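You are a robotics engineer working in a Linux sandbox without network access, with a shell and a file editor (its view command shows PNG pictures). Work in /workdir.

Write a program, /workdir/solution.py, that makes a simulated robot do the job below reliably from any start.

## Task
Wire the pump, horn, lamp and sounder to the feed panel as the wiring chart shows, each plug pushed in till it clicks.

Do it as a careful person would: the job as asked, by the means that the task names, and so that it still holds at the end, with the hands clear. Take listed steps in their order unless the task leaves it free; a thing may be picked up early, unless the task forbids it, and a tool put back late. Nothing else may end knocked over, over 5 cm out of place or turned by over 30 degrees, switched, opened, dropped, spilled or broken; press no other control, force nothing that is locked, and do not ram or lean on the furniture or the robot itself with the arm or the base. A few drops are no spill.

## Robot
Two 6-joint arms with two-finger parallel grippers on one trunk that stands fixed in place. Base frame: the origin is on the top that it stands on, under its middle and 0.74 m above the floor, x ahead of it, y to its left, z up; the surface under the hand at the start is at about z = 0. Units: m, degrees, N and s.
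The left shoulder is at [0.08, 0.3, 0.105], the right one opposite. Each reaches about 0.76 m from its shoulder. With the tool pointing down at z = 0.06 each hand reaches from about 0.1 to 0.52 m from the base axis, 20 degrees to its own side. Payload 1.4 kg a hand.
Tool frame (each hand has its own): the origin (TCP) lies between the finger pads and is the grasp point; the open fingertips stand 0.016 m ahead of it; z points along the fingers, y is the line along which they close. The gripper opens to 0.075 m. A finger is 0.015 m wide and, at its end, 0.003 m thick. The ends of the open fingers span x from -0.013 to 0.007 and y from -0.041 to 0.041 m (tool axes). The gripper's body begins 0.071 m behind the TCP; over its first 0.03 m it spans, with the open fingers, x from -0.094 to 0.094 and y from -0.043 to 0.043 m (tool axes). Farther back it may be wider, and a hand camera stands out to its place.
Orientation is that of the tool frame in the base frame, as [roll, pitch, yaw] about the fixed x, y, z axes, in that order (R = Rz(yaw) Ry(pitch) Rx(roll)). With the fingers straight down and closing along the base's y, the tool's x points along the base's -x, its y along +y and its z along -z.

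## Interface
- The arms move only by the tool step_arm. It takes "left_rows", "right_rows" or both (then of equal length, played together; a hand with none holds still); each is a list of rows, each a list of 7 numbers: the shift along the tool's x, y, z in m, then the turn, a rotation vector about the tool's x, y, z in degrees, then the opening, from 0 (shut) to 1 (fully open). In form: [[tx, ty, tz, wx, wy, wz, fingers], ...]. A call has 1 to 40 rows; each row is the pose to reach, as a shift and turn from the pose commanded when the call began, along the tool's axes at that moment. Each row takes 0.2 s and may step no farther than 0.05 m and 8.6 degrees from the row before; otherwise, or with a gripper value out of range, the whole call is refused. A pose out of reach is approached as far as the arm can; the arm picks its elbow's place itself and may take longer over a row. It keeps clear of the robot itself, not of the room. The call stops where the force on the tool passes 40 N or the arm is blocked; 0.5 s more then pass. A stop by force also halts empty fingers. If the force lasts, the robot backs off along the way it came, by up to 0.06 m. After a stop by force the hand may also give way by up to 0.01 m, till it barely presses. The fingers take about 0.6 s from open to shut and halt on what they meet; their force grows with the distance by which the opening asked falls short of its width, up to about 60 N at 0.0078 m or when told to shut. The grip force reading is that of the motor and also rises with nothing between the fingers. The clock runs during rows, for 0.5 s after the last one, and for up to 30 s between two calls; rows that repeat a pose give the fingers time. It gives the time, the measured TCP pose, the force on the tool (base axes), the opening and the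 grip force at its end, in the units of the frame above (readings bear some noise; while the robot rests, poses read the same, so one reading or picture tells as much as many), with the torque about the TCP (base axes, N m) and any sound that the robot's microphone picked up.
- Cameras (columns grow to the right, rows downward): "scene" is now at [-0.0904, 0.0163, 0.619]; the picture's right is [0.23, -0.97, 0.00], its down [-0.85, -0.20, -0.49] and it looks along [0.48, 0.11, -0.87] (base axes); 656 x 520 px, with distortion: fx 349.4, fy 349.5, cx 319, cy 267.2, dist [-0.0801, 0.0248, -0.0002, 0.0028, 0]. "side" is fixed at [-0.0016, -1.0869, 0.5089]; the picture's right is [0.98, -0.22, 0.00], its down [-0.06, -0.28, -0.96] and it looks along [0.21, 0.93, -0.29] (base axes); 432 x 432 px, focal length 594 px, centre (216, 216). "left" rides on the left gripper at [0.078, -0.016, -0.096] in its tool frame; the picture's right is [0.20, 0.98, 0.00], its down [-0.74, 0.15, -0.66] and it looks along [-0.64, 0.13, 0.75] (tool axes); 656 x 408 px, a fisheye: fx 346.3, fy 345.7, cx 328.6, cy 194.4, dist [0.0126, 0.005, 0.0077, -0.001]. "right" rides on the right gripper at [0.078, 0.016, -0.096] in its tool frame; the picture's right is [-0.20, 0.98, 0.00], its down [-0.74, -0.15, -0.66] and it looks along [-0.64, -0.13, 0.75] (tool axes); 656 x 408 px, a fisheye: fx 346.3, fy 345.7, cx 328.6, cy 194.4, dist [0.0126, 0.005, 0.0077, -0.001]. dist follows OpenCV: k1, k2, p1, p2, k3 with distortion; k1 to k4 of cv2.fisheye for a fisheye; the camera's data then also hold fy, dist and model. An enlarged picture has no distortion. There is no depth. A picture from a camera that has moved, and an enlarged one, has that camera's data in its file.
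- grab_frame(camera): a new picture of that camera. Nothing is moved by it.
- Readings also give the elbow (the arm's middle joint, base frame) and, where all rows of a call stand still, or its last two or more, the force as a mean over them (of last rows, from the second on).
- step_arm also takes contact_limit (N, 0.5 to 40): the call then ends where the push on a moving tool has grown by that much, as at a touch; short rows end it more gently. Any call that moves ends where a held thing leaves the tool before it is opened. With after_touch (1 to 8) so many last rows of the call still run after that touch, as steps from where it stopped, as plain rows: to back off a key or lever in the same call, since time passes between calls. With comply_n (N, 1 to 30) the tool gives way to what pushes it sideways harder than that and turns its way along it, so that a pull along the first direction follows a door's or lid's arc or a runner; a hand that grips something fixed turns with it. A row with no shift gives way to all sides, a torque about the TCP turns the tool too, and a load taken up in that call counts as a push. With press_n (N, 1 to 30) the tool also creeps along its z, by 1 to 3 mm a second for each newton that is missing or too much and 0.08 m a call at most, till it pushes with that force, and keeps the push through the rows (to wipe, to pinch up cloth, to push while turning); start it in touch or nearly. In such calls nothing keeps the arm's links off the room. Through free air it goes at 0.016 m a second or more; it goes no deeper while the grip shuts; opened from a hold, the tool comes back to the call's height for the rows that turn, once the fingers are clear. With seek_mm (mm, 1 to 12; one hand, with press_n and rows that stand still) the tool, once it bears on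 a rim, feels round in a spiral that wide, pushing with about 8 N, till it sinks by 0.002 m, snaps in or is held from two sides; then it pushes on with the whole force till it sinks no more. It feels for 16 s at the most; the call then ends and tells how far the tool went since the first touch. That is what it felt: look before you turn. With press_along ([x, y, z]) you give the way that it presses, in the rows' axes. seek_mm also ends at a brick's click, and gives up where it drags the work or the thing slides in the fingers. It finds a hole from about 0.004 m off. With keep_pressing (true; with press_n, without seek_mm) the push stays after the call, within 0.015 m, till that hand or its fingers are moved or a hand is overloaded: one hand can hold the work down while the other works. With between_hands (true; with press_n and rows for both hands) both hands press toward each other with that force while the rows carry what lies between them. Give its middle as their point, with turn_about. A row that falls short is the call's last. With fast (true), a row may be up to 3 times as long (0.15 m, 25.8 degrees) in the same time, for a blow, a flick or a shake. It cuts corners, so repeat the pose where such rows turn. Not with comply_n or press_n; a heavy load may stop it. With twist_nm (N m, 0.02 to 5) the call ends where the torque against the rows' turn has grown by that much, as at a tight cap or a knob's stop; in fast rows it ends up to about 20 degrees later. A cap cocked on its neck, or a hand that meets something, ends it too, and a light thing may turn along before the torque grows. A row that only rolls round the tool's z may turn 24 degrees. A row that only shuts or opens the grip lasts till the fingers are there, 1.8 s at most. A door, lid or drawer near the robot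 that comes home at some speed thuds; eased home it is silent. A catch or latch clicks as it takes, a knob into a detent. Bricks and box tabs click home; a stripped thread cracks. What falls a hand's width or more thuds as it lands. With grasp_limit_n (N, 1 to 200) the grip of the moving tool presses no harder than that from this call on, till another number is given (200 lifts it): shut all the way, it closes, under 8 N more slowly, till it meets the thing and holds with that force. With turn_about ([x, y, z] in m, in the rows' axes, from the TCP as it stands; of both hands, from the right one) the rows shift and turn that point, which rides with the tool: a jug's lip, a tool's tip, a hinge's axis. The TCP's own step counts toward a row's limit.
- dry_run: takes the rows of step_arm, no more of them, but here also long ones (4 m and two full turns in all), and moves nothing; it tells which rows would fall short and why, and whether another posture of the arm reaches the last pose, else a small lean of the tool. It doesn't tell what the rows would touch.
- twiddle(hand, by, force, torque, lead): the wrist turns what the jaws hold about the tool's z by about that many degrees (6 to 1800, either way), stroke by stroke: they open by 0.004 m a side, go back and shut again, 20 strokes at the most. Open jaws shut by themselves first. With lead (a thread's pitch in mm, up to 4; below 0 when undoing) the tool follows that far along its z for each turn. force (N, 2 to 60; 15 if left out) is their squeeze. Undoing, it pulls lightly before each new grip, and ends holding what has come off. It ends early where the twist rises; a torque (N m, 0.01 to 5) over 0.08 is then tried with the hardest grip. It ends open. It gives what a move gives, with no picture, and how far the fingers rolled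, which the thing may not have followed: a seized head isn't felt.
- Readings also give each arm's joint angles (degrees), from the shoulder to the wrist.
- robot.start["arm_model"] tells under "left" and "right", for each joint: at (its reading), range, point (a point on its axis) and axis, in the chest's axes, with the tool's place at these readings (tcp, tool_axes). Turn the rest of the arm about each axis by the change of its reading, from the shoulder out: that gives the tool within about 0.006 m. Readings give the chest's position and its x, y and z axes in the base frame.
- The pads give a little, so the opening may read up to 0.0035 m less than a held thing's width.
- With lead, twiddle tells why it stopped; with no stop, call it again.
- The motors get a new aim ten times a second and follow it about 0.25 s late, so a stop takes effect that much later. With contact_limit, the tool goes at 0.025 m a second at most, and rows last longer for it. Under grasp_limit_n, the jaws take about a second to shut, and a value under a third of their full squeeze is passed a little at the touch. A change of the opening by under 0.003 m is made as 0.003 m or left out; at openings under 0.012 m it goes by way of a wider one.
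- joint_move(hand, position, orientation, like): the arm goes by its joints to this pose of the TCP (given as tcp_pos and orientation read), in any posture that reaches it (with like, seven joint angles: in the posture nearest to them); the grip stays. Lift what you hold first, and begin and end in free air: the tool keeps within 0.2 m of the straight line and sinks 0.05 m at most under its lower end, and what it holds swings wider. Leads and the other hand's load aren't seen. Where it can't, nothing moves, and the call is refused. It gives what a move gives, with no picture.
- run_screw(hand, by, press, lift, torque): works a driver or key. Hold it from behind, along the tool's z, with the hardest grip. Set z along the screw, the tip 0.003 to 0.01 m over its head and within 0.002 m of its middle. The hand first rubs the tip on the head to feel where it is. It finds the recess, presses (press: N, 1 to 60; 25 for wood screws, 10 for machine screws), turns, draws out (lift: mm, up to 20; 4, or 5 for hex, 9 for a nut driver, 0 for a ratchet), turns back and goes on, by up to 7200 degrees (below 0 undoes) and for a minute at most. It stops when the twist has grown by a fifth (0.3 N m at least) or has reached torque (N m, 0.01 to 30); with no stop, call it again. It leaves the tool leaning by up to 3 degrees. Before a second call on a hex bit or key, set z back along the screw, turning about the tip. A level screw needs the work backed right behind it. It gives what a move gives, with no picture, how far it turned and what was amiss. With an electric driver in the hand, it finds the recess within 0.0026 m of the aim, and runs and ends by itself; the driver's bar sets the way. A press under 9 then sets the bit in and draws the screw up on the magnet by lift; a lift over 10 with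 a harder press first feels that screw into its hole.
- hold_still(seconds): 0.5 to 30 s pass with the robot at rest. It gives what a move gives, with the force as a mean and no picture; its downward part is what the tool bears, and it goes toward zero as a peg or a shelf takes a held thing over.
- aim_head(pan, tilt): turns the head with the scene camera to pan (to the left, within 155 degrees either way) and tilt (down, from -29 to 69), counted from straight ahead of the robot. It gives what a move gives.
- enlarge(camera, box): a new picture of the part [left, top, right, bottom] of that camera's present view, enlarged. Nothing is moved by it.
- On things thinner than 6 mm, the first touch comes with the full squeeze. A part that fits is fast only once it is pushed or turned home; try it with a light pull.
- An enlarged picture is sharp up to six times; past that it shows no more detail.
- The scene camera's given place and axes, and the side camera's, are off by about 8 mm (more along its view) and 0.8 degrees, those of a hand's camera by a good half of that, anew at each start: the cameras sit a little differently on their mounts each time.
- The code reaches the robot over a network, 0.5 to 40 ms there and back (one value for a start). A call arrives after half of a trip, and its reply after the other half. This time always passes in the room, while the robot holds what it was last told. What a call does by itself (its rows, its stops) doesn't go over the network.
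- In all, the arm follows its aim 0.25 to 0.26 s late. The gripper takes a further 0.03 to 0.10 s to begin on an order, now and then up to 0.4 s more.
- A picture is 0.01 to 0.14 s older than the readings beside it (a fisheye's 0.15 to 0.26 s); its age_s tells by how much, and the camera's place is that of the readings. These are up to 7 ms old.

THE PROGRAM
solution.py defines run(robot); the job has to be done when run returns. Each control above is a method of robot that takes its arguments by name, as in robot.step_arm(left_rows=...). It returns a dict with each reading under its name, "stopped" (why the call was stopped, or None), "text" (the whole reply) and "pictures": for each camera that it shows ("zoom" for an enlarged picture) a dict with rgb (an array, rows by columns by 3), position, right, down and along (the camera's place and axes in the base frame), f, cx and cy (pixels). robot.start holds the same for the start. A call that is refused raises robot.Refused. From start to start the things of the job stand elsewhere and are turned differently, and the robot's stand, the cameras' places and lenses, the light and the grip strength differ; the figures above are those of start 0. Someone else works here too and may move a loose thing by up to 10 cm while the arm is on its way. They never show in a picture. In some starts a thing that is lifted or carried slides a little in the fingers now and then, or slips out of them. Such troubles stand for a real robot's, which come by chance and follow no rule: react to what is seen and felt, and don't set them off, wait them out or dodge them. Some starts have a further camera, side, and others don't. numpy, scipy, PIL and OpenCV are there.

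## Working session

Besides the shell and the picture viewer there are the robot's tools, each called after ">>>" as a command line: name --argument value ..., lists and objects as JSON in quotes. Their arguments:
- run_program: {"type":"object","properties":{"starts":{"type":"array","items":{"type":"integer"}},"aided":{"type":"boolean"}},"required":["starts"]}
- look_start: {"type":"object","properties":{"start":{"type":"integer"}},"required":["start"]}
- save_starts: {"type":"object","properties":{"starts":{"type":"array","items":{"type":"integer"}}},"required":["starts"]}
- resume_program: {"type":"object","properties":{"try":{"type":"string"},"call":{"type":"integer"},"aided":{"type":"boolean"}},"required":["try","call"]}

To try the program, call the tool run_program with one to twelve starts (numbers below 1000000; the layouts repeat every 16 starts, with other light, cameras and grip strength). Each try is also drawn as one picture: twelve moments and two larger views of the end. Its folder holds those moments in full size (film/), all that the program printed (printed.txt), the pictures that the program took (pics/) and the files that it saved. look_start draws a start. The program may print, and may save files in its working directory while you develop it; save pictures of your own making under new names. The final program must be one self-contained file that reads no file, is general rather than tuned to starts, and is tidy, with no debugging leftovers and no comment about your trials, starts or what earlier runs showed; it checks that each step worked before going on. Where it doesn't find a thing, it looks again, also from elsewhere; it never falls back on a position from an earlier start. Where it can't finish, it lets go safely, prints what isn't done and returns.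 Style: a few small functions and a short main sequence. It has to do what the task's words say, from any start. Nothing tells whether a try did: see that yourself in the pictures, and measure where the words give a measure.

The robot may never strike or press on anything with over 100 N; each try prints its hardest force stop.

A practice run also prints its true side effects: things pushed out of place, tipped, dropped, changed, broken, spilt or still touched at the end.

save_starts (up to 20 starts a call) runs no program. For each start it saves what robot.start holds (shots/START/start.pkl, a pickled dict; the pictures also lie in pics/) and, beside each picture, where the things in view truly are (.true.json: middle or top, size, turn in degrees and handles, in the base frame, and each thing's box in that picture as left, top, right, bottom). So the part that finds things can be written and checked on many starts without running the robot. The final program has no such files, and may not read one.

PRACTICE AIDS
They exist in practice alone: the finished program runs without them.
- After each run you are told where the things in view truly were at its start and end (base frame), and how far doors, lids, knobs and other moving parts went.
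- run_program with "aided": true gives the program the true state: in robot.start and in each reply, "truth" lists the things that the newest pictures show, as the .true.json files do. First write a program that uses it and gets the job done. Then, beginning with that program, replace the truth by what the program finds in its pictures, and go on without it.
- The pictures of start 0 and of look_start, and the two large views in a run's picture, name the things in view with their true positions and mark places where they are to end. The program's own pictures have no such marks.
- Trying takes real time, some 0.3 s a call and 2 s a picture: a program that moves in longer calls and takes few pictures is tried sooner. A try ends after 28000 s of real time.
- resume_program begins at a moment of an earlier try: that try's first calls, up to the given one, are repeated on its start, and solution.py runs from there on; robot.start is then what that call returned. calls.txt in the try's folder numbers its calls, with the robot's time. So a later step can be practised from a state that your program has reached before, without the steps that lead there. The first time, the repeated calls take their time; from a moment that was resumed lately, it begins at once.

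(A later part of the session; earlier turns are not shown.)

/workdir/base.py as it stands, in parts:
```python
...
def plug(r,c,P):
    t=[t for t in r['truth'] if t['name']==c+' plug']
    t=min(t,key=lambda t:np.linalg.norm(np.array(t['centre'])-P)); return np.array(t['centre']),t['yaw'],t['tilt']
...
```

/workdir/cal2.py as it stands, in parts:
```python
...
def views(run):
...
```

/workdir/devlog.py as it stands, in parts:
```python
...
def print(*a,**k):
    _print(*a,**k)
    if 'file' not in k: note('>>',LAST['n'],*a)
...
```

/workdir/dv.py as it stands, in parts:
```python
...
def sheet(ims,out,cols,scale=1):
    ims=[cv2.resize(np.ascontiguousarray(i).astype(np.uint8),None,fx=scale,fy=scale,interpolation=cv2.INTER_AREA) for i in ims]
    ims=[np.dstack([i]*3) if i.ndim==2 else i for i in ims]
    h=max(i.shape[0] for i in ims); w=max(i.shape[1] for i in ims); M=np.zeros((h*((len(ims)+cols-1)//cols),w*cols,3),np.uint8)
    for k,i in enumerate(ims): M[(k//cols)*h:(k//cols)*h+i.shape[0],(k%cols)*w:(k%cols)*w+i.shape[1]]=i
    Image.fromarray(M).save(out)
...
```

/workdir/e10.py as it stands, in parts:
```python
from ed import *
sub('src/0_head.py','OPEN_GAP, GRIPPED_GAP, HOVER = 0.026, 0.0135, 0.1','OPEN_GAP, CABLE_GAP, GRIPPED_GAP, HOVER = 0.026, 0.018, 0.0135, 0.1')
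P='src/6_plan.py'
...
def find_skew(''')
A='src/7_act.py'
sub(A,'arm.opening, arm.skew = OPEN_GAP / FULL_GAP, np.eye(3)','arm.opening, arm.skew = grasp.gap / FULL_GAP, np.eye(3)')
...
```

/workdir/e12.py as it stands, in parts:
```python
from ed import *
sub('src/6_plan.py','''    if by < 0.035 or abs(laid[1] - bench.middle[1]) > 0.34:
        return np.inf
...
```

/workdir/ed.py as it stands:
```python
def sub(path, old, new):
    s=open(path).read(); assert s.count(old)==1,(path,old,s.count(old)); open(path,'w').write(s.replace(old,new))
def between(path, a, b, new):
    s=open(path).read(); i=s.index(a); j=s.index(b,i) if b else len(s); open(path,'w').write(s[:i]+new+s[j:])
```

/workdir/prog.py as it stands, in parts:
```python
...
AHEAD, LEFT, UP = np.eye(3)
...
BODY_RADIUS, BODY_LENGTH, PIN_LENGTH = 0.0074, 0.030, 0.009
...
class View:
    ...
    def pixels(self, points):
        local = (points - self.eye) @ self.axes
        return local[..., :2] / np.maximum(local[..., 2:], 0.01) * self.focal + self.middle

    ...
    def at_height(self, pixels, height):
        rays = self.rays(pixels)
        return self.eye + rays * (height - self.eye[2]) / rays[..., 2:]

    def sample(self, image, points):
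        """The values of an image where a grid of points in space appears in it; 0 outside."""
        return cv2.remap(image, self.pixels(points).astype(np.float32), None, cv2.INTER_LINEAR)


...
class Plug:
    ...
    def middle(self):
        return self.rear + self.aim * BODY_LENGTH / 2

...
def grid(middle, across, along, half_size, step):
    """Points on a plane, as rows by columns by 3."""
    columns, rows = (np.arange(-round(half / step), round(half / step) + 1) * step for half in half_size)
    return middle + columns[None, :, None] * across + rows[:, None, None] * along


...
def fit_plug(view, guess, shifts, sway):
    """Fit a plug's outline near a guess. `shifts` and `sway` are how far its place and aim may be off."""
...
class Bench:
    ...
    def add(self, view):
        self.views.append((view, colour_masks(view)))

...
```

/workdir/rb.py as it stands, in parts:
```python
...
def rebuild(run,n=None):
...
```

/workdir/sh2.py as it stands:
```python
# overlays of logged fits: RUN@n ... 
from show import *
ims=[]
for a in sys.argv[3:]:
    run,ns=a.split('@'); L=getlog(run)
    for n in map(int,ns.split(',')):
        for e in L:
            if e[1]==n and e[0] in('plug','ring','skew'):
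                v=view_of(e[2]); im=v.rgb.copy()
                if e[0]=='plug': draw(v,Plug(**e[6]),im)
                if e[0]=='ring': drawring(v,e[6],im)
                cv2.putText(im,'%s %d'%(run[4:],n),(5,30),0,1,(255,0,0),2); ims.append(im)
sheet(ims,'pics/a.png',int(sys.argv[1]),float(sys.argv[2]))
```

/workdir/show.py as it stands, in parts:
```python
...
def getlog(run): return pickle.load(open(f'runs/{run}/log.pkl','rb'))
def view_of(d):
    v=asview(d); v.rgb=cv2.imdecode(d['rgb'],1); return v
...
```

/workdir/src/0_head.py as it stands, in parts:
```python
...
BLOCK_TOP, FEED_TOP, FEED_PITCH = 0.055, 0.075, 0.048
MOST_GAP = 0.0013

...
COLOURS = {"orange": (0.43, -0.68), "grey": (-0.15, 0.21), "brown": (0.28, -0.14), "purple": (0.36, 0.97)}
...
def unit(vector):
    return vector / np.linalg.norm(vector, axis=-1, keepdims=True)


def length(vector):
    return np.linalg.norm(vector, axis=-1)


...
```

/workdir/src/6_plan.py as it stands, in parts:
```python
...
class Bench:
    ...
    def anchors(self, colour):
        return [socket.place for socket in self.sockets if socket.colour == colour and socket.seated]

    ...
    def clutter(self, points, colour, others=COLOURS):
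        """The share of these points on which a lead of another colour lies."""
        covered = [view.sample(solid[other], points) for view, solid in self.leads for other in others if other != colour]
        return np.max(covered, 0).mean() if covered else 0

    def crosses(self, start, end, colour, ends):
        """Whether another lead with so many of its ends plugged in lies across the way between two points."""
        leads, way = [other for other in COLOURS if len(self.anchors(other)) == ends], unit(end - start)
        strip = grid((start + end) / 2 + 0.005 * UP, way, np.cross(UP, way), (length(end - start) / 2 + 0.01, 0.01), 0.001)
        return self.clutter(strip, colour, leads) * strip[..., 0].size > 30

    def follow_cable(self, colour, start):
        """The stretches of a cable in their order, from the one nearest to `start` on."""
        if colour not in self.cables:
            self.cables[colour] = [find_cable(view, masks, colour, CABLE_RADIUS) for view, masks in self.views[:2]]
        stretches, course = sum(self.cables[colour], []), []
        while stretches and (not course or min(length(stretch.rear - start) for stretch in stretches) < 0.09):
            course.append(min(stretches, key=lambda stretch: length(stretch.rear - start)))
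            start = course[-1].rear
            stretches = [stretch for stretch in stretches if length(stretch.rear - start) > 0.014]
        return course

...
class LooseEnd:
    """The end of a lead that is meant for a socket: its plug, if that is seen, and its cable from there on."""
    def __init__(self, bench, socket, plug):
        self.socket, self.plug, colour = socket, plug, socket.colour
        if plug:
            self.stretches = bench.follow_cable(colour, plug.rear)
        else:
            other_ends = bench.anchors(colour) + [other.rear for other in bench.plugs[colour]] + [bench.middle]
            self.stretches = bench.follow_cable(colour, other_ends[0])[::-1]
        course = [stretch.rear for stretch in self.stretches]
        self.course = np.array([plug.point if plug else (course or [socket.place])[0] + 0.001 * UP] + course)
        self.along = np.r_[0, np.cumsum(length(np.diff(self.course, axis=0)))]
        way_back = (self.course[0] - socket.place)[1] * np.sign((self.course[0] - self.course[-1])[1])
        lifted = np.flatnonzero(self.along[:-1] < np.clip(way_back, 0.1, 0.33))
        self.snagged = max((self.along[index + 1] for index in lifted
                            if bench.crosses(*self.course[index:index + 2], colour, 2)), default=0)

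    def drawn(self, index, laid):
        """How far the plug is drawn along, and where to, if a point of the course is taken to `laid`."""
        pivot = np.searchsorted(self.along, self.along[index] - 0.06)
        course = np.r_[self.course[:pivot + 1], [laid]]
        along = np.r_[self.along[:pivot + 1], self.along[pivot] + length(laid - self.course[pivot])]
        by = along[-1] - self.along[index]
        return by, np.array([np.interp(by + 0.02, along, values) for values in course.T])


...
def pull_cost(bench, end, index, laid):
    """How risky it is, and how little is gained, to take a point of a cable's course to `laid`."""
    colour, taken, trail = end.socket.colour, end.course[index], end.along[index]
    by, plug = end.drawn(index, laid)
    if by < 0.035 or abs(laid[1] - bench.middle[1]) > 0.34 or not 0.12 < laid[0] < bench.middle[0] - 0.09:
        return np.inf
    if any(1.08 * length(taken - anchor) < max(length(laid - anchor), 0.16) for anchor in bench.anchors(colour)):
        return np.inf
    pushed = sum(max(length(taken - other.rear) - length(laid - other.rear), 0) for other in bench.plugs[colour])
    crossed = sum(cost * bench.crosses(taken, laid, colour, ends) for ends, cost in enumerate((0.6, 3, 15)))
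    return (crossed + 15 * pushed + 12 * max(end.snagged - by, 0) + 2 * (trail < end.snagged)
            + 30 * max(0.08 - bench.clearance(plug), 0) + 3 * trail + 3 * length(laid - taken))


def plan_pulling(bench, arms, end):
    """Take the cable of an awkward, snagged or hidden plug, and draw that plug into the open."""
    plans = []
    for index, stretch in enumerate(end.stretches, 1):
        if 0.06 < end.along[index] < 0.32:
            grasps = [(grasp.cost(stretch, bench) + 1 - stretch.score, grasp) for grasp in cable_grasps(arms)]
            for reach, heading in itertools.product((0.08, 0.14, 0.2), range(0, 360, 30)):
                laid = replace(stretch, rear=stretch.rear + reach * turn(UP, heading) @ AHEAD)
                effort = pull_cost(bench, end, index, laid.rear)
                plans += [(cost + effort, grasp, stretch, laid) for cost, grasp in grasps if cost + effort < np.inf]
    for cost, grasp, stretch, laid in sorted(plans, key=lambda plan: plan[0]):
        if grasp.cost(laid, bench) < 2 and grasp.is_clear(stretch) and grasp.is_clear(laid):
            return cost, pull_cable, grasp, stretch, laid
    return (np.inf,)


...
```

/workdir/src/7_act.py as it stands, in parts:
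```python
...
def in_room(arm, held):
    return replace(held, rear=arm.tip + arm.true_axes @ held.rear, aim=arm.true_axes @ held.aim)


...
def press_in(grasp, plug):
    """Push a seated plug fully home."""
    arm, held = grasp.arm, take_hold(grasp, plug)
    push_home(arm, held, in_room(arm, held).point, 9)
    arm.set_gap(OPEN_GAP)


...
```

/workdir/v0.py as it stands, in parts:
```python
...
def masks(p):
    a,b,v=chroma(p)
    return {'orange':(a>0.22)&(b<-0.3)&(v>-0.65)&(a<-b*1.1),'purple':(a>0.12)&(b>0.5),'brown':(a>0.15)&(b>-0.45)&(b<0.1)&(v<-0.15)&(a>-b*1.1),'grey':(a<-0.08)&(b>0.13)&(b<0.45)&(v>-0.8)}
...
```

View /workdir/pics/a.png

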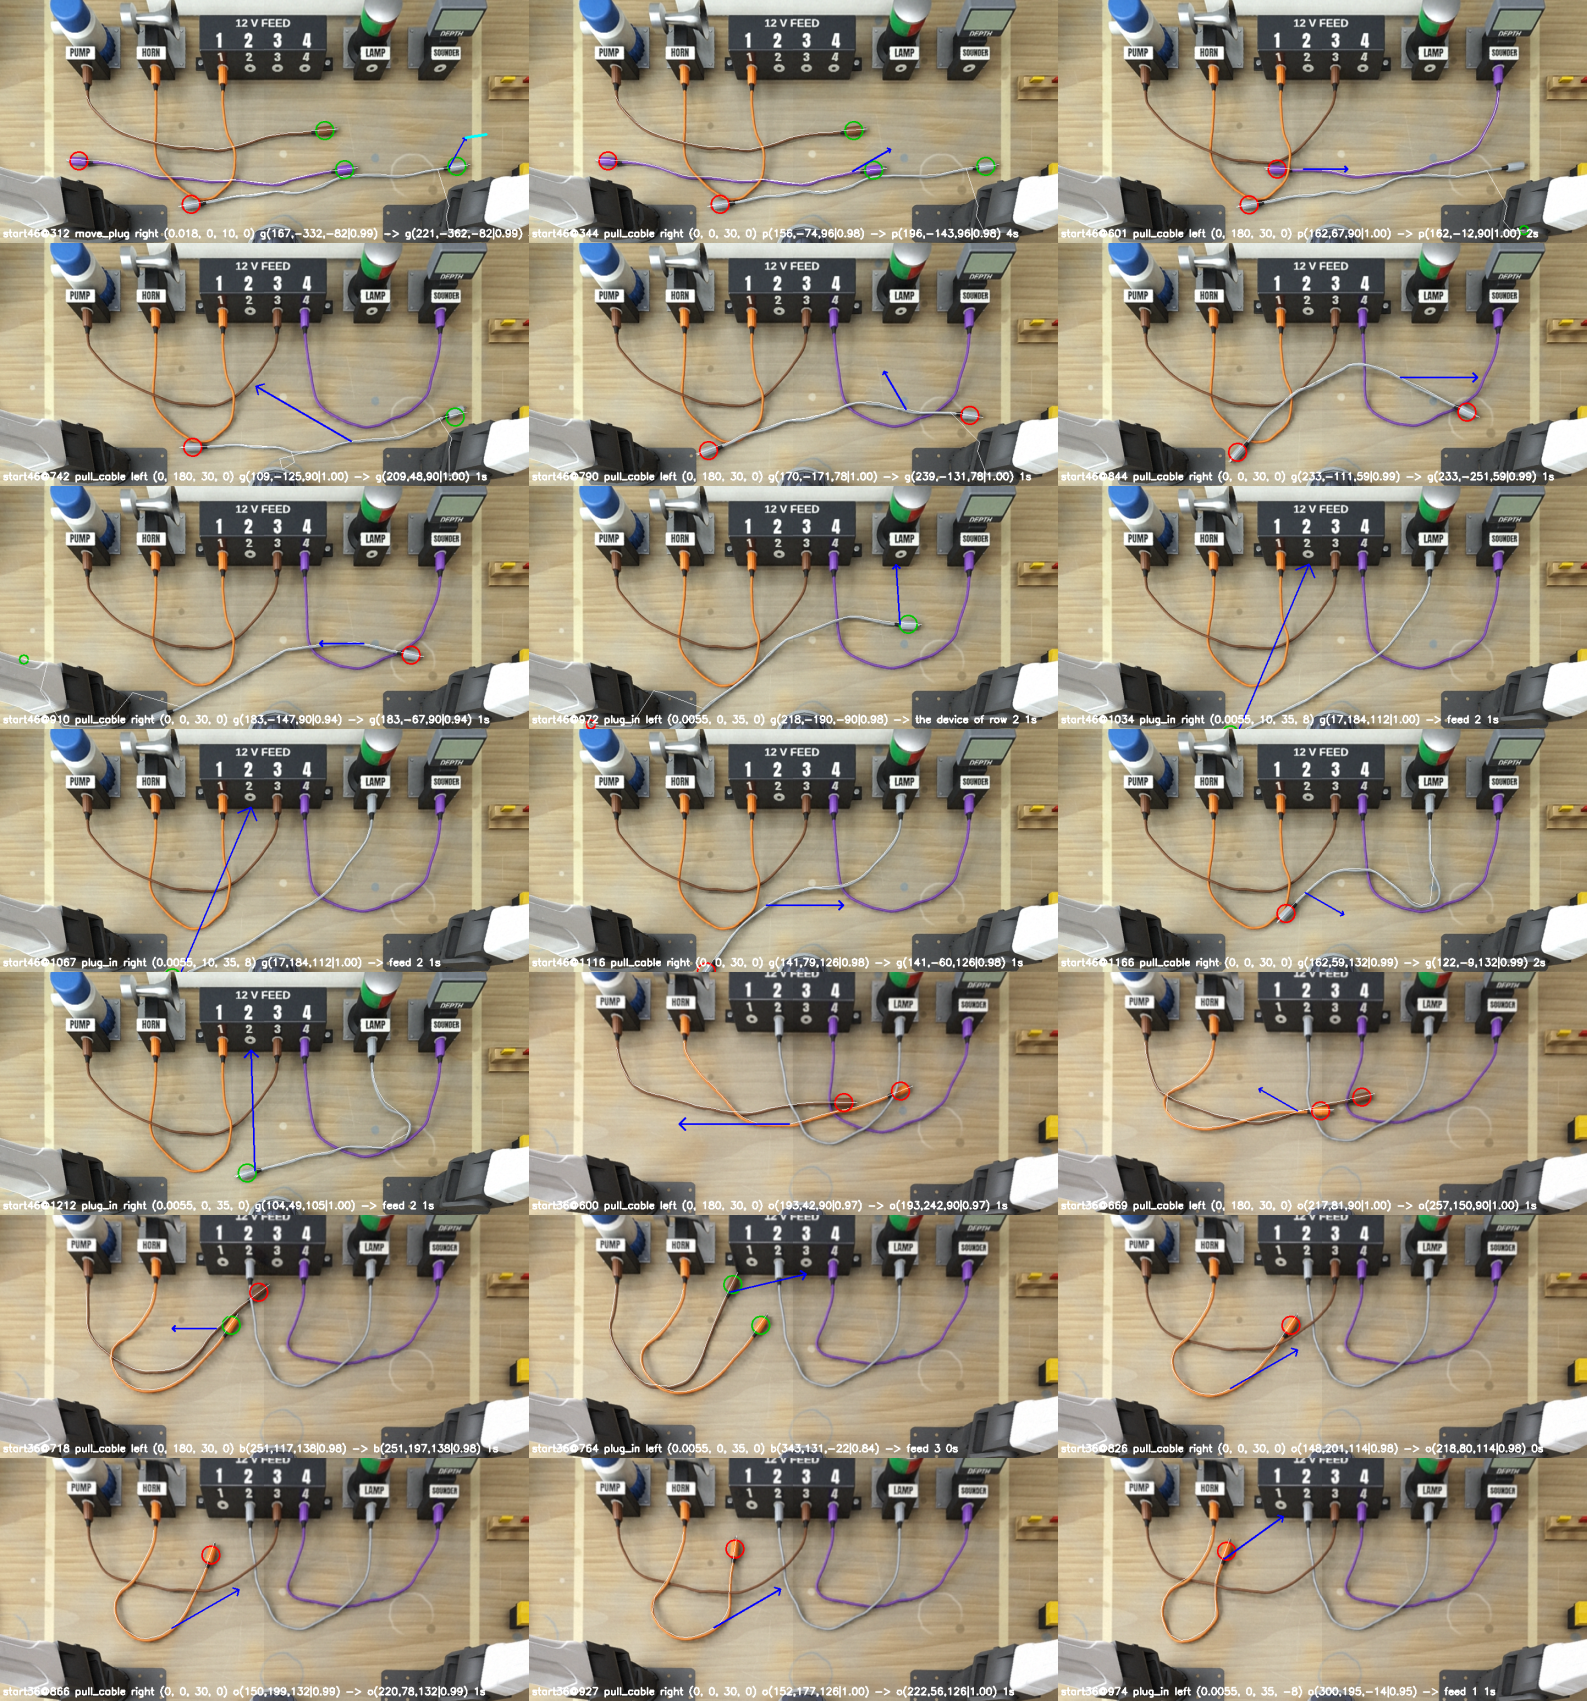

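```bash
cd /workdir && cat tr.py | head -30; python3 tr.py 027_start36 1094 1107; python3 tr.py 027_start46 1292 1305; python3 tr.py 027_start46 1334 1350; grep -A14 "DO 1081" runs/027_start36/dev.txt | cut -c1-200; cat show.py
```

```text
from show import *
import sys
L=getlog(sys.argv[1]); a,b=int(sys.argv[2]),int(sys.argv[3])
for e in L:
    if e[0]=='step' and a<=e[1]<=b:
        r=e[3]; n='left' if 'left_rows' in e[2] else 'right'; A=Rotation.from_euler('xyz',r[n+'_orientation'],degrees=True).as_matrix(); tip=r[n+'_tcp_pos']+A@TIP
        row=e[2][n+'_rows']
        print(e[1],n[0],len(row),(tip*1e3).round(0),'tilt %.0f'%np.degrees(np.arccos(-A[2,2])),np.array(r[n+'_joint angles']).round(0)[[0,1,3,4,5,6]],'F',np.round(r[n+'_contact_force']),'gap %.1f'%(r[n+'_finger_gap']*1e3))
1094 l 2 [357. 330.  16.] tilt 35 [ -7. -12. 141.  16.  86.  -6.] F [-0. -1.  3.] gap 25.7
1095 l 2 [357. 331.  14.] tilt 35 [ -7. -12. 142.  15.  86.  -6.] F [ 0. -1.  4.] gap 25.7
1096 l 2 [357. 331.  12.] tilt 35 [ -7. -12. 142.  15.  86.  -6.] F [ 1. -0.  2.] gap 25.7
1098 l 1 [357. 330.  12.] tilt 35 [ -8. -12. 142.  15.  86.  -6.] F [-2. -2.  4.] gap 12.5
1099 l 3 [357. 329.  13.] tilt 36 [ -7. -12. 142.  14.  86.  -6.] F [-8. -0.  0.] gap 12.5
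1100 l 3 [359. 329.  13.] tilt 36 [ -7. -12. 142.  14.  86.  -6.] F [-10.  -1.   4.] gap 12.5
1101 l 3 [359. 330.  13.] tilt 36 [ -7. -11. 142.  14.  86.  -6.] F [-23.  -2.   8.] gap 12.5
1102 l 3 [360. 329.  14.] tilt 36 [ -7. -11. 141.  14.  85.  -6.] F [-22.  -1.   9.] gap 12.5
1103 l 3 [361. 329.  14.] tilt 36 [ -7. -11. 141.  14.  86.  -6.] F [-28.   1.  11.] gap 12.5
1104 l 3 [358. 328.  13.] tilt 35 [ -7. -11. 141.  15.  86.  -6.] F [-3. -0.  2.] gap 12.5
1105 l 1 [358. 329.  13.] tilt 35 [ -7. -11. 141.  15.  86.  -6.] F [-1. -0.  0.] gap 25.7
1106 l 1 [358. 329.  13.] tilt 35 [ -7. -11. 141.  15.  86.  -6.] F [-0. -1.  0.] gap 25.7
1107 l 10 [325. 331. 103.] tilt 36 [ -9. -26. 130.  40.  85.  -7.] F [ 1. -2. -4.] gap 25.7
1292 l 2 [305. 333.  32.] tilt 28 [ -9. -20. 140.  32.  85.  -9.] F [ 0. -1.  4.] gap 25.8
1293 l 2 [304. 332.  30.] tilt 28 [ -9. -20. 140.  32.  85.  -9.] F [1. 0. 3.] gap 25.8
1294 l 2 [304. 333.  28.] tilt 28 [ -9. -20. 141.  31.  85.  -9.] F [-1. -1.  2.] gap 25.8
1296 l 1 [304. 332.  28.] tilt 28 [ -9. -20. 141.  31.  85.  -9.] F [ 1. -1.  4.] gap 12.8
1297 l 3 [305. 331.  28.] tilt 28 [ -9. -20. 141.  31.  85.  -9.] F [-6. -0.  8.] gap 12.8
1298 l 3 [306. 331.  28.] tilt 28 [ -9. -20. 141.  31.  85.  -9.] F [-13.   1.  14.] gap 12.8
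1299 l 3 [307. 332.  28.] tilt 28 [ -9. -19. 140.  31.  85.  -9.] F [-22.  -2.  12.] gap 12.8
1300 l 3 [308. 332.  29.] tilt 28 [ -9. -19. 140.  31.  84.  -9.] F [-22.  -2.  10.] gap 12.8
1301 l 3 [309. 331.  29.] tilt 28 [ -9. -19. 140.  31.  84.  -9.] F [-28.  -2.  15.] gap 12.8
1302 l 3 [305. 331.  28.] tilt 28 [ -9. -19. 140.  32.  84.  -9.] F [-2.  0.  1.] gap 12.8
1303 l 1 [307. 331.  28.] tilt 28 [ -9. -19. 140.  31.  84.  -9.] F [-4.  0. -0.] gap 25.8
1304 l 1 [307. 331.  28.] tilt 28 [ -9. -19. 140.  31.  84.  -9.] F [-4.  0. -1.] gap 25.8
1305 l 8 [285. 334. 104.] tilt 29 [-11. -27. 128.  51.  84. -10.] F [-0. -1. -3.] gap 25.8
1334 l 2 [303.  38.  33.] tilt 36 [ 56.   7. 117.  34. 120.  52.] F [-0.  0.  2.] gap 25.8
1335 l 2 [302.  37.  29.] tilt 36 [ 56.   8. 118.  34. 120.  52.] F [-1.  0.  2.] gap 25.8
1336 l 2 [301.  38.  26.] tilt 36 [ 56.   8. 118.  33. 120.  52.] F [1. 1. 2.] gap 25.8
1338 l 1 [301.  37.  26.] tilt 36 [ 56.   8. 118.  33. 120.  52.] F [-3.  5.  1.] gap 12.8
1339 l 3 [303.  39.  26.] tilt 36 [ 56.   8. 118.  33. 120.  52.] F [-6.  6.  1.] gap 12.8
1340 l 3 [304.  40.  27.] tilt 36 [ 56.   8. 118.  33. 120.  52.] F [-12.   0.   3.] gap 12.8
1341 l 3 [305.  40.  27.] tilt 36 [ 56.   8. 118.  33. 120.  52.] F [-20.   6.   3.] gap 12.8
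1342 l 3 [307.  41.  27.] tilt 36 [ 56.   8. 118.  33. 120.  51.] F [-22.   4.   5.] gap 12.8
1343 l 3 [307.  41.  27.] tilt 36 [ 56.   8. 117.  33. 120.  51.] F [-27.   7.   6.] gap 12.8
1344 l 3 [308.  41.  28.] tilt 36 [ 56.   8. 117.  33. 120.  51.] F [-26.   5.   4.] gap 12.8
1345 l 3 [307.  41.  27.] tilt 36 [ 56.   9. 116.  35. 120.  52.] F [-26.  10.   8.] gap 12.8
1346 l 3 [307.  41.  27.] tilt 38 [ 56.   8. 118.  33. 122.  52.] F [-22.  -1.  13.] gap 12.8
1347 l 3 [308.  42.  26.] tilt 39 [ 56.   7. 119.  31. 122.  50.] F [-23.  -3.  12.] gap 12.8
1348 l 8 [303.  40.  26.] tilt 38 [ 57.   7. 119.  31. 121.  50.] F [-4.  1.  1.] gap 12.8
1349 l 1 [303.  40.  25.] tilt 38 [ 57.   7. 119.  31. 121.  50.] F [ 0. -1.  0.] gap 25.8
1350 l 1 [303.  40.  25.] tilt 38 [ 57.   7. 119.  31. 121.  50.] F [ 0. -0.  1.] gap 25.8
DO 1081 press_in brown left (0.0055, 0, 35, 0) [348.8 325.6  35. ]
  fit 1085 brown 0.58 moved [ 2.4  0.  -4.1] hd 1.1 pitch -4.1 | est-true [ -6.2  -5.5 -19.1] 2 2
  fit 1088 brown 0.56 moved [5.3 3.9 0.2] hd 1.0 pitch -4.2 | est-true [ -0.9  -1.6 -18.9] 2 2
  fit 1090 brown 0.51 moved [4.3 1.2 2.4] hd 1.1 pitch -3.6 | est-true [  3.3  -0.4 -16.4] 2 2
  fit 1097 brown 0.48 moved [-0.5 -0.5  0. ] hd 1.2 pitch -4.2 | est-true [  2.8  -0.9 -16.5] 2 2
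   # 1104 [] stopped in row 3 (left hand): the force on the tool passed its limit at 42 N (the readings are from after the stop); the commanded pose is now the measured one
  PUSH 1098 5 False
  ring 1113 0.29 moved [ 0.  -0.1 -0.5] at [363.5  91.9  34.5]
  fit 1113 orange 0.54 moved [ 3.3  0.5 -0.1] hd -0.7 pitch -2.3 | est-true [-11.2   0.2  -0.1] 0 0
GAP 1113 feed 1 orange -1.3 [0.36, 0.092, 0.034]
  ring 1114 0.27 moved [-0.   0.  -0.3] at [364.4 207.6  34.7]
  fit 1114 orange 0.51 moved [ 4.7 -0.1  0.1] hd -0.9 pitch 2.1 | est-true [-8.  -2.6  0.3] 79 -3
GAP 1114 the device of row 1 orange -2.7 [0.359, 0.21, 0.035]
  ring 1115 0.31 moved [ 0.  -0.1 -0.6] at [363.1  44.7  34.4]
  fit 1115 grey 0.52 moved [ 2.2 -0.3 -0.1] hd 0.3 pitch -0.4 | est-true [-11.6   0.5   1.2] 3 2
import sys
from t5 import *
def getlog(run): return pickle.load(open(f'runs/{run}/log.pkl','rb'))
def view_of(d):
    v=asview(d); v.rgb=cv2.imdecode(d['rgb'],1); return v
def show(run,a,b,cols=4,scale=0.5):
    ims={}
    for e in getlog(run):
        if e[0] not in('plug','ring') or not a<=e[1]<=b: continue
        v=view_of(e[2]); im=ims.setdefault(e[1],v.rgb.copy())
        if e[0]=='plug': draw(v,Plug(**e[6]),im)
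        else: drawring(v,e[6],im)
        cv2.putText(im,str(e[1]),(5,30),0,1,(255,0,0),2)
    sheet(list(ims.values()),'pics/a.png',cols,scale)
if __name__=='__main__': show(sys.argv[1],int(sys.argv[2]),int(sys.argv[3]),*([int(sys.argv[4]),float(sys.argv[5])] if len(sys.argv)>4 else []))
```

```bash
cd /workdir && cat > t26.py <<'EOF'
from show import *
for run in sys.argv[1:]:
    L=getlog(run); seen=set()
    for a,b in zip(L,L[1:]):
        if a[0]=='ring' and b[0]=='plug' and a[1]==b[1] and abs(a[5]-0.0001)<1e-9:
            v=view_of(a[2]); ring=a[6]; t=b[7]; key=(b[6]['colour'],tuple(t['centre']))
            if key in seen: continue
            seen.add(key); out=[]
            for sw in (0.02,0.06):
                guess=Plug(b[6]['colour'], ring-(BODY_LENGTH+0.002)*AHEAD, AHEAD)
                p=fit_plug(v,guess,np.diag([0.003,0.0007,0.0005 if sw<.03 else .001]),np.array([0.03*LEFT,sw*UP]))
                front=v.at_height(v.pixels(p.rear+BODY_LENGTH*p.aim),ring[2])
                out+=['rear %.1f front %.1f (%.2f) |'%(((ring-p.rear)[0]-BODY_LENGTH)*1e3,(ring-front)[0]*1e3,p.score)]
            print(a[1],key,t['tilt']-90,*out)
EOF
python3 t26.py 027_start36 027_start46; python3 sh2.py 4 0.5 027_start36@1030,1031,1032,1033,1035,1076,1036,1164
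```

```text
1030 ('orange', (0.36, 0.092, 0.034)) 0 rear -1.3 front -0.3 (0.54) | rear -1.4 front -0.2 (0.56) |
1031 ('orange', (0.359, 0.21, 0.035)) -3 rear -2.7 front -3.5 (0.50) | rear -2.0 front 0.3 (0.54) |
1032 ('grey', (0.359, 0.044, 0.033)) 2 rear -0.2 front -0.0 (0.52) | rear -0.4 front -1.1 (0.52) |
1033 ('grey', (0.36, -0.17, 0.034)) 1 rear -1.2 front -0.3 (0.52) | rear -2.0 front -4.2 (0.52) |
1034 ('brown', (0.36, -0.004, 0.034)) 0 rear -1.5 front -1.5 (0.48) | rear -1.6 front -1.5 (0.48) |
1035 ('brown', (0.36, 0.33, 0.033)) 2 rear -0.9 front -1.2 (0.45) | rear -1.2 front -1.5 (0.47) |
1036 ('purple', (0.36, -0.052, 0.034)) 0 rear -1.3 front -0.5 (0.50) | rear -2.0 front -4.2 (0.53) |
1037 ('purple', (0.36, -0.29, 0.034)) 0 rear -1.4 front -0.6 (0.49) | rear -2.3 front -4.0 (0.52) |
1076 ('grey', (0.359, -0.17, 0.033)) 3 rear -0.1 front 0.2 (0.53) | rear -0.4 front 0.2 (0.53) |
1164 ('purple', (0.36, -0.052, 0.033)) 2 rear -0.2 front 0.0 (0.50) | rear -0.4 front 0.1 (0.50) |
1269 ('orange', (0.31, 0.092, 0.034)) 1 rear -0.8 front -0.5 (0.58) | rear -1.0 front -0.4 (0.58) |
1270 ('orange', (0.31, 0.21, 0.034)) 0 rear -1.1 front -0.6 (0.57) | rear -1.1 front -0.5 (0.57) |
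1271 ('grey', (0.31, 0.043, 0.034)) 1 rear -0.5 front -0.3 (0.52) | rear -1.2 front -4.4 (0.46) |
1272 ('grey', (0.31, -0.17, 0.034)) 1 rear -1.0 front -0.4 (0.55) | rear -1.1 front -0.4 (0.55) |
1273 ('brown', (0.31, -0.004, 0.034)) 1 rear -0.9 front -1.2 (0.50) | rear -1.1 front -1.7 (0.51) |
1274 ('brown', (0.31, 0.33, 0.034)) 0 rear -1.3 front -1.5 (0.51) | rear -1.4 front -1.5 (0.52) |
1275 ('purple', (0.309, -0.052, 0.033)) 3 rear 0.3 front -0.0 (0.55) | rear 0.1 front -0.0 (0.55) |
1276 ('purple', (0.31, -0.29, 0.034)) 1 rear -1.0 front -0.5 (0.54) | rear -1.2 front -0.4 (0.55) |
1359 ('grey', (0.31, 0.044, 0.033)) 3 rear 0.2 front -0.0 (0.54) | rear 0.1 front -0.1 (0.54) |
1405 ('grey', (0.31, -0.17, 0.033)) 3 rear 0.1 front -0.1 (0.56) | rear -0.2 front -0.1 (0.56) |
```

View /workdir/pics/a.png

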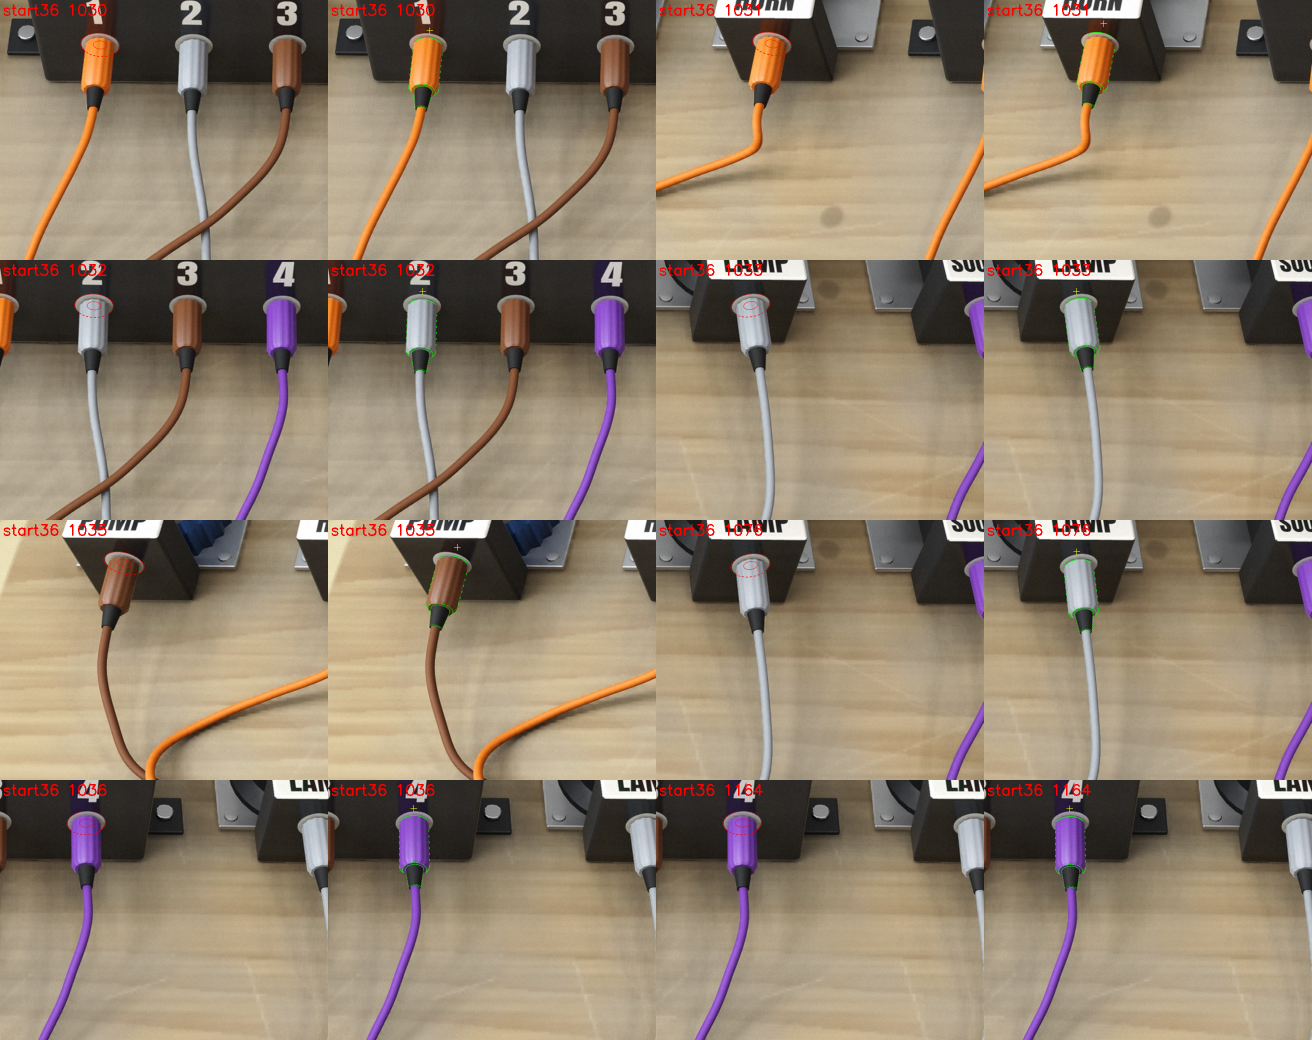

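```bash
cd /workdir && cat > e13.py <<'EOF'
from ed import *
between('src/6_plan.py','    def crosses(self','    def follow_cable','''    def crosses(self, start, end, colour, ends, half_width=0.01):
        """Whether another lead with so many of its ends plugged in shows on the strip between two points."""
        leads, way = [other for other in COLOURS if len(self.anchors(other)) == ends], unit(end - start)
        strip = grid((start + end) / 2, way, np.cross(UP, way), (length(end - start) / 2 + half_width, half_width), 0.001)
        return self.clutter(strip, colour, leads) * strip[..., 0].size > 3 * len(strip) / 2

''')
sub('src/6_plan.py','''np.array([plug.point if plug else''','''np.array([plug.middle if plug else''')
sub('src/6_plan.py','''colour, 2)), default=0)''','''colour, 2, 0.001)), default=0)''')
sub('src/6_plan.py','np.interp(by + 0.02, along, values)','np.interp(by, along, values)')
sub('src/6_plan.py','15 * pushed','40 * pushed')
sub('src/6_plan.py','if 0.06 < end.along[index] < 0.32:','if 0.045 < end.along[index] < 0.3:')
sub('src/6_plan.py','np.clip(way_back, 0.1, 0.33)','np.clip(way_back, 0.08, 0.3)')
sub('src/0_head.py','MOST_GAP = 0.0013','MOST_GAP = 0.0007')
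sub('src/7_act.py','in_room(arm, held).point, 9)','in_room(arm, held).point, 5)')
EOF
python3 e13.py && ./mk.sh devlog.py && cat > t27.py <<'EOF'
# snag marks on logged surveys, cropped round the loose plugs
from rb import *
ims=[]
for a in sys.argv[3:]:
    run,_,ns=a.partition('@')
    for n in ns.split(','):
        b,arms,tries=rebuild(run,int(n))
        G=grid(np.array([.23,b.middle[1],.003]),-LEFT,-AHEAD,(.26,.13),.0007); I=[v.sample(v.rgb,G) for v,m in b.views[:2]]; im=I[0].copy(); h,w=im.shape[:2]; im[:,w//2:]=I[1][:,w//2:]
        px=lambda p:(int(w/2-(p[1]-b.middle[1])/.0007),int(h/2-(p[0]-.23)/.0007))
        for s,p in itertools.chain(*map(b.pairs,COLOURS)):
            e=LooseEnd(b,s,p); cv2.circle(im,px(e.course[0]),26 if p else 8,(255,0,0) if e.snagged else (0,200,0),2)
            for i in range(len(e.course)-1):
                if b.crosses(*e.course[i:i+2],s.colour,2,.001): cv2.circle(im,px(e.course[i:i+2].mean(0)),14,(0,0,255),1)
        cv2.putText(im,'%s@%s'%(run[4:],n),(5,20),0,.6,(255,255,255),2); ims.append(im)
sheet(ims,'pics/a.png',int(sys.argv[1]),float(sys.argv[2]))
EOF
python3 t27.py 2 1 027_start46@312,790,844,1166 027_start36@600,669,718,826 026_start22@602 026_start31@881
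```

```text
(no output)
```

View /workdir/pics/a.png

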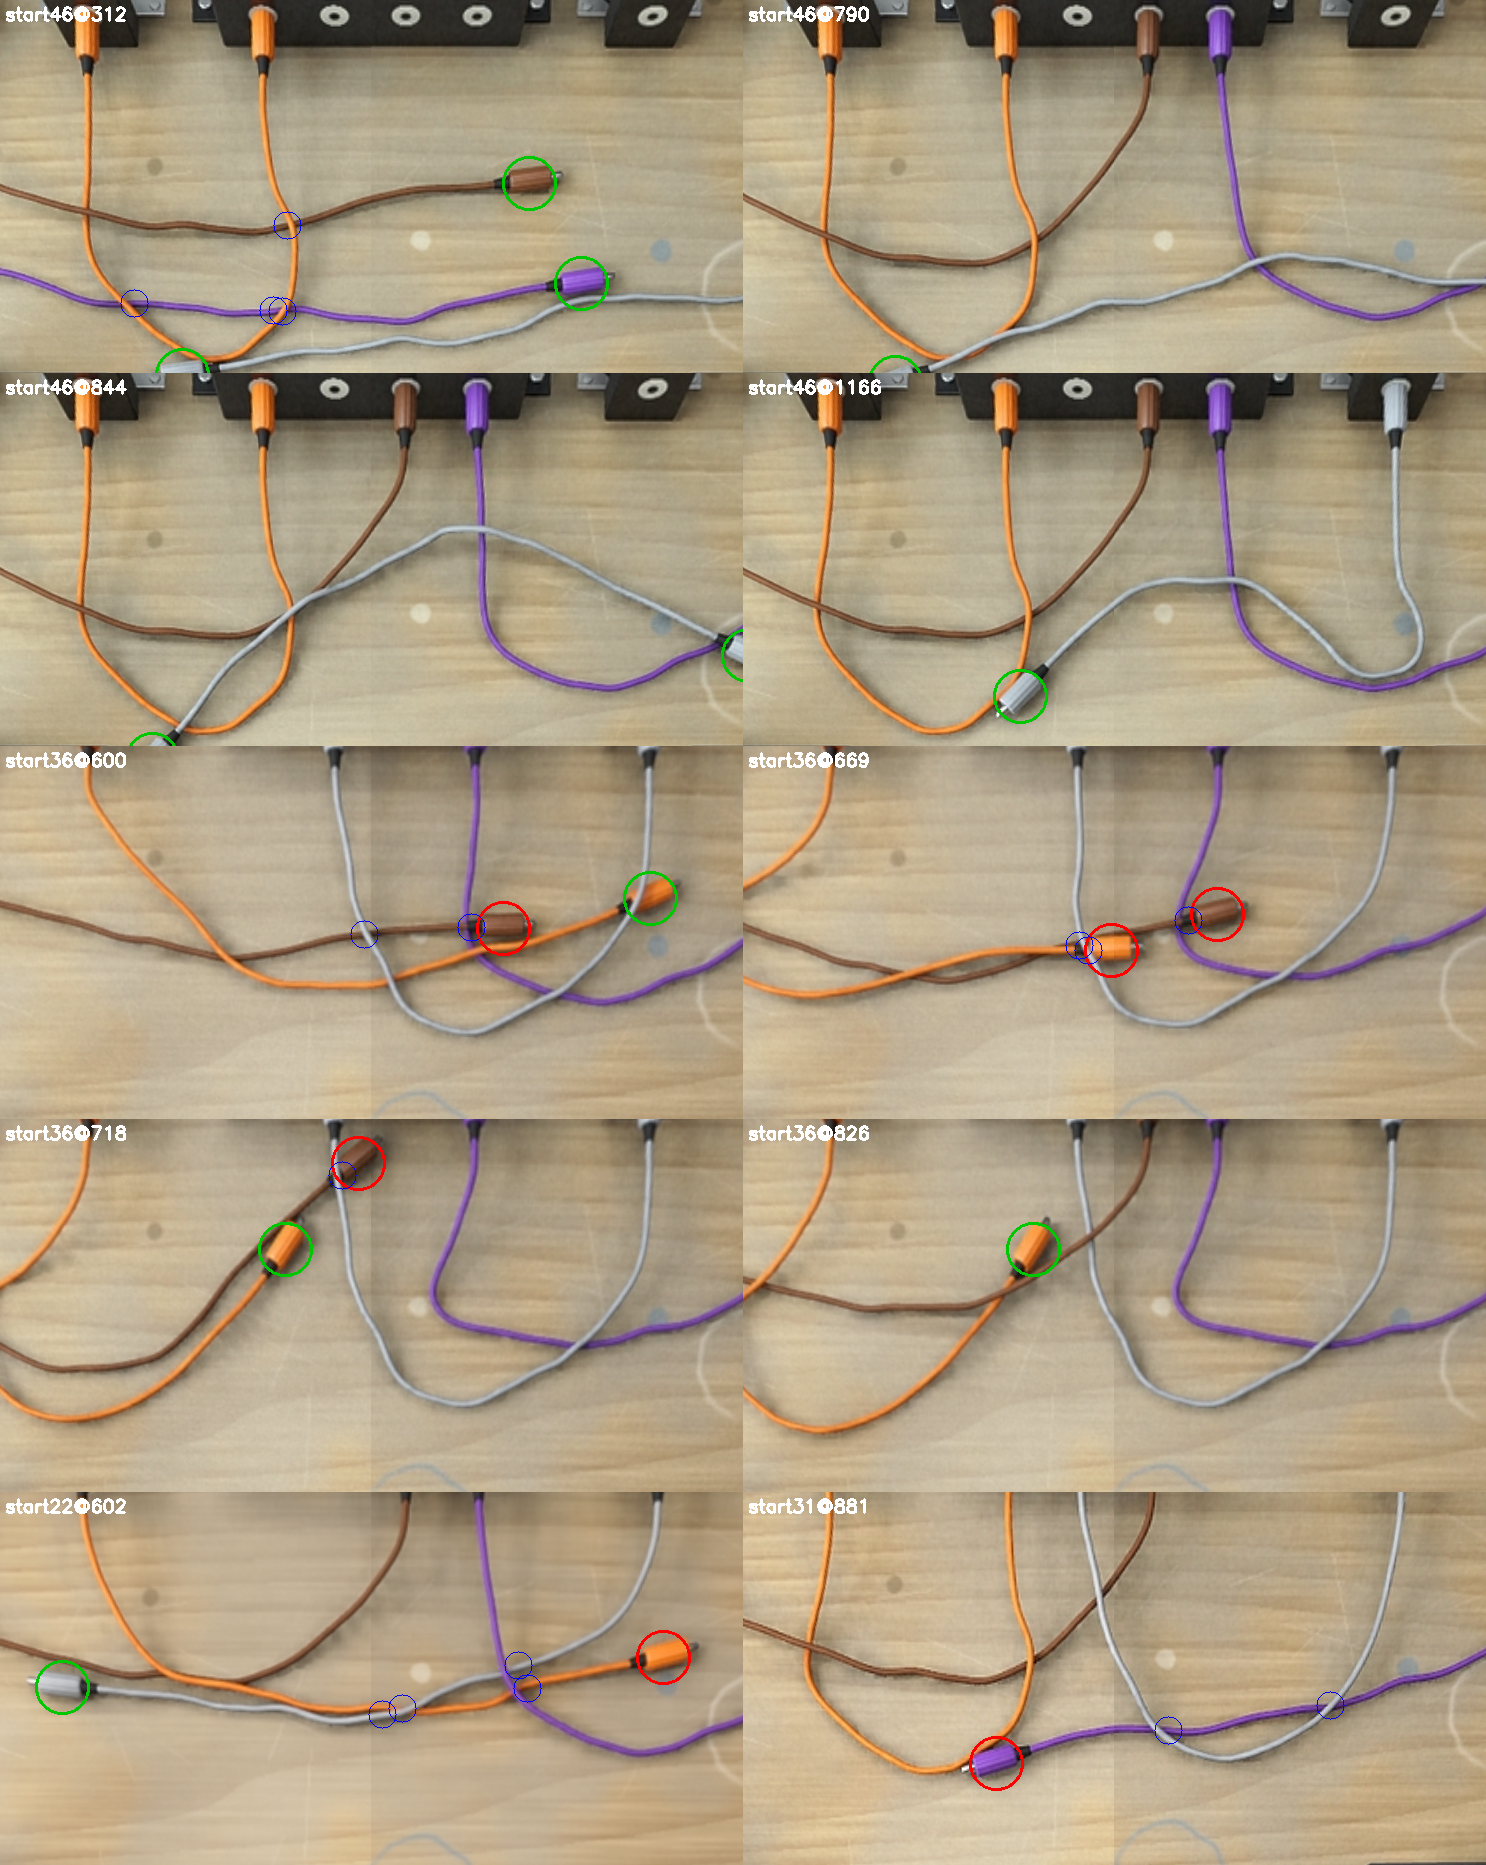

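```bash
cd /workdir && cat > e14.py <<'EOF'
from ed import *
between('src/6_plan.py','    def crosses(self','    def follow_cable','''    def crosses(self, start, end, colour, ends):
        """Whether another lead with so many of its ends plugged in lies across the way between two points."""
        leads, way = [other for other in COLOURS if len(self.anchors(other)) == ends], unit(end - start)
        strip = grid((start + end) / 2, way, np.cross(UP, way), (length(end - start) / 2 + 0.01, 0.01), 0.001)
        return self.clutter(strip, colour, leads) * strip[..., 0].size > 30

    def runs_under_loop(self, start, end, colour):
        """Whether a lead that is plugged in at both ends covers this lead between two of its points."""
        line = np.linspace(start, end, 50)[None]
        shown = max(view.sample(np.maximum(masks[colour], masks["black"]), line).mean() for view, masks in self.views)
        return (1 - shown) * length(end - start) > 0.002 and self.crosses(start, end, colour, 2)

''')
sub('src/6_plan.py','''bench.crosses(*self.course[index:index + 2], colour, 2, 0.001)), default=0)''','''bench.runs_under_loop(*self.course[index:index + 2], colour)), default=0)''')
sub('t27.py','b.crosses(*e.course[i:i+2],s.colour,2,.001)','b.runs_under_loop(*e.course[i:i+2],s.colour)')
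EOF
python3 e14.py && ./mk.sh devlog.py && python3 t27.py 3 0.7 027_start46@312,790,844,1166 027_start36@600,669,718,826,866 026_start22@602,725 026_start31@881 026_start25@530,592,666 026_start17@911 026_start20@560,1215
```

```text
(no output)
```

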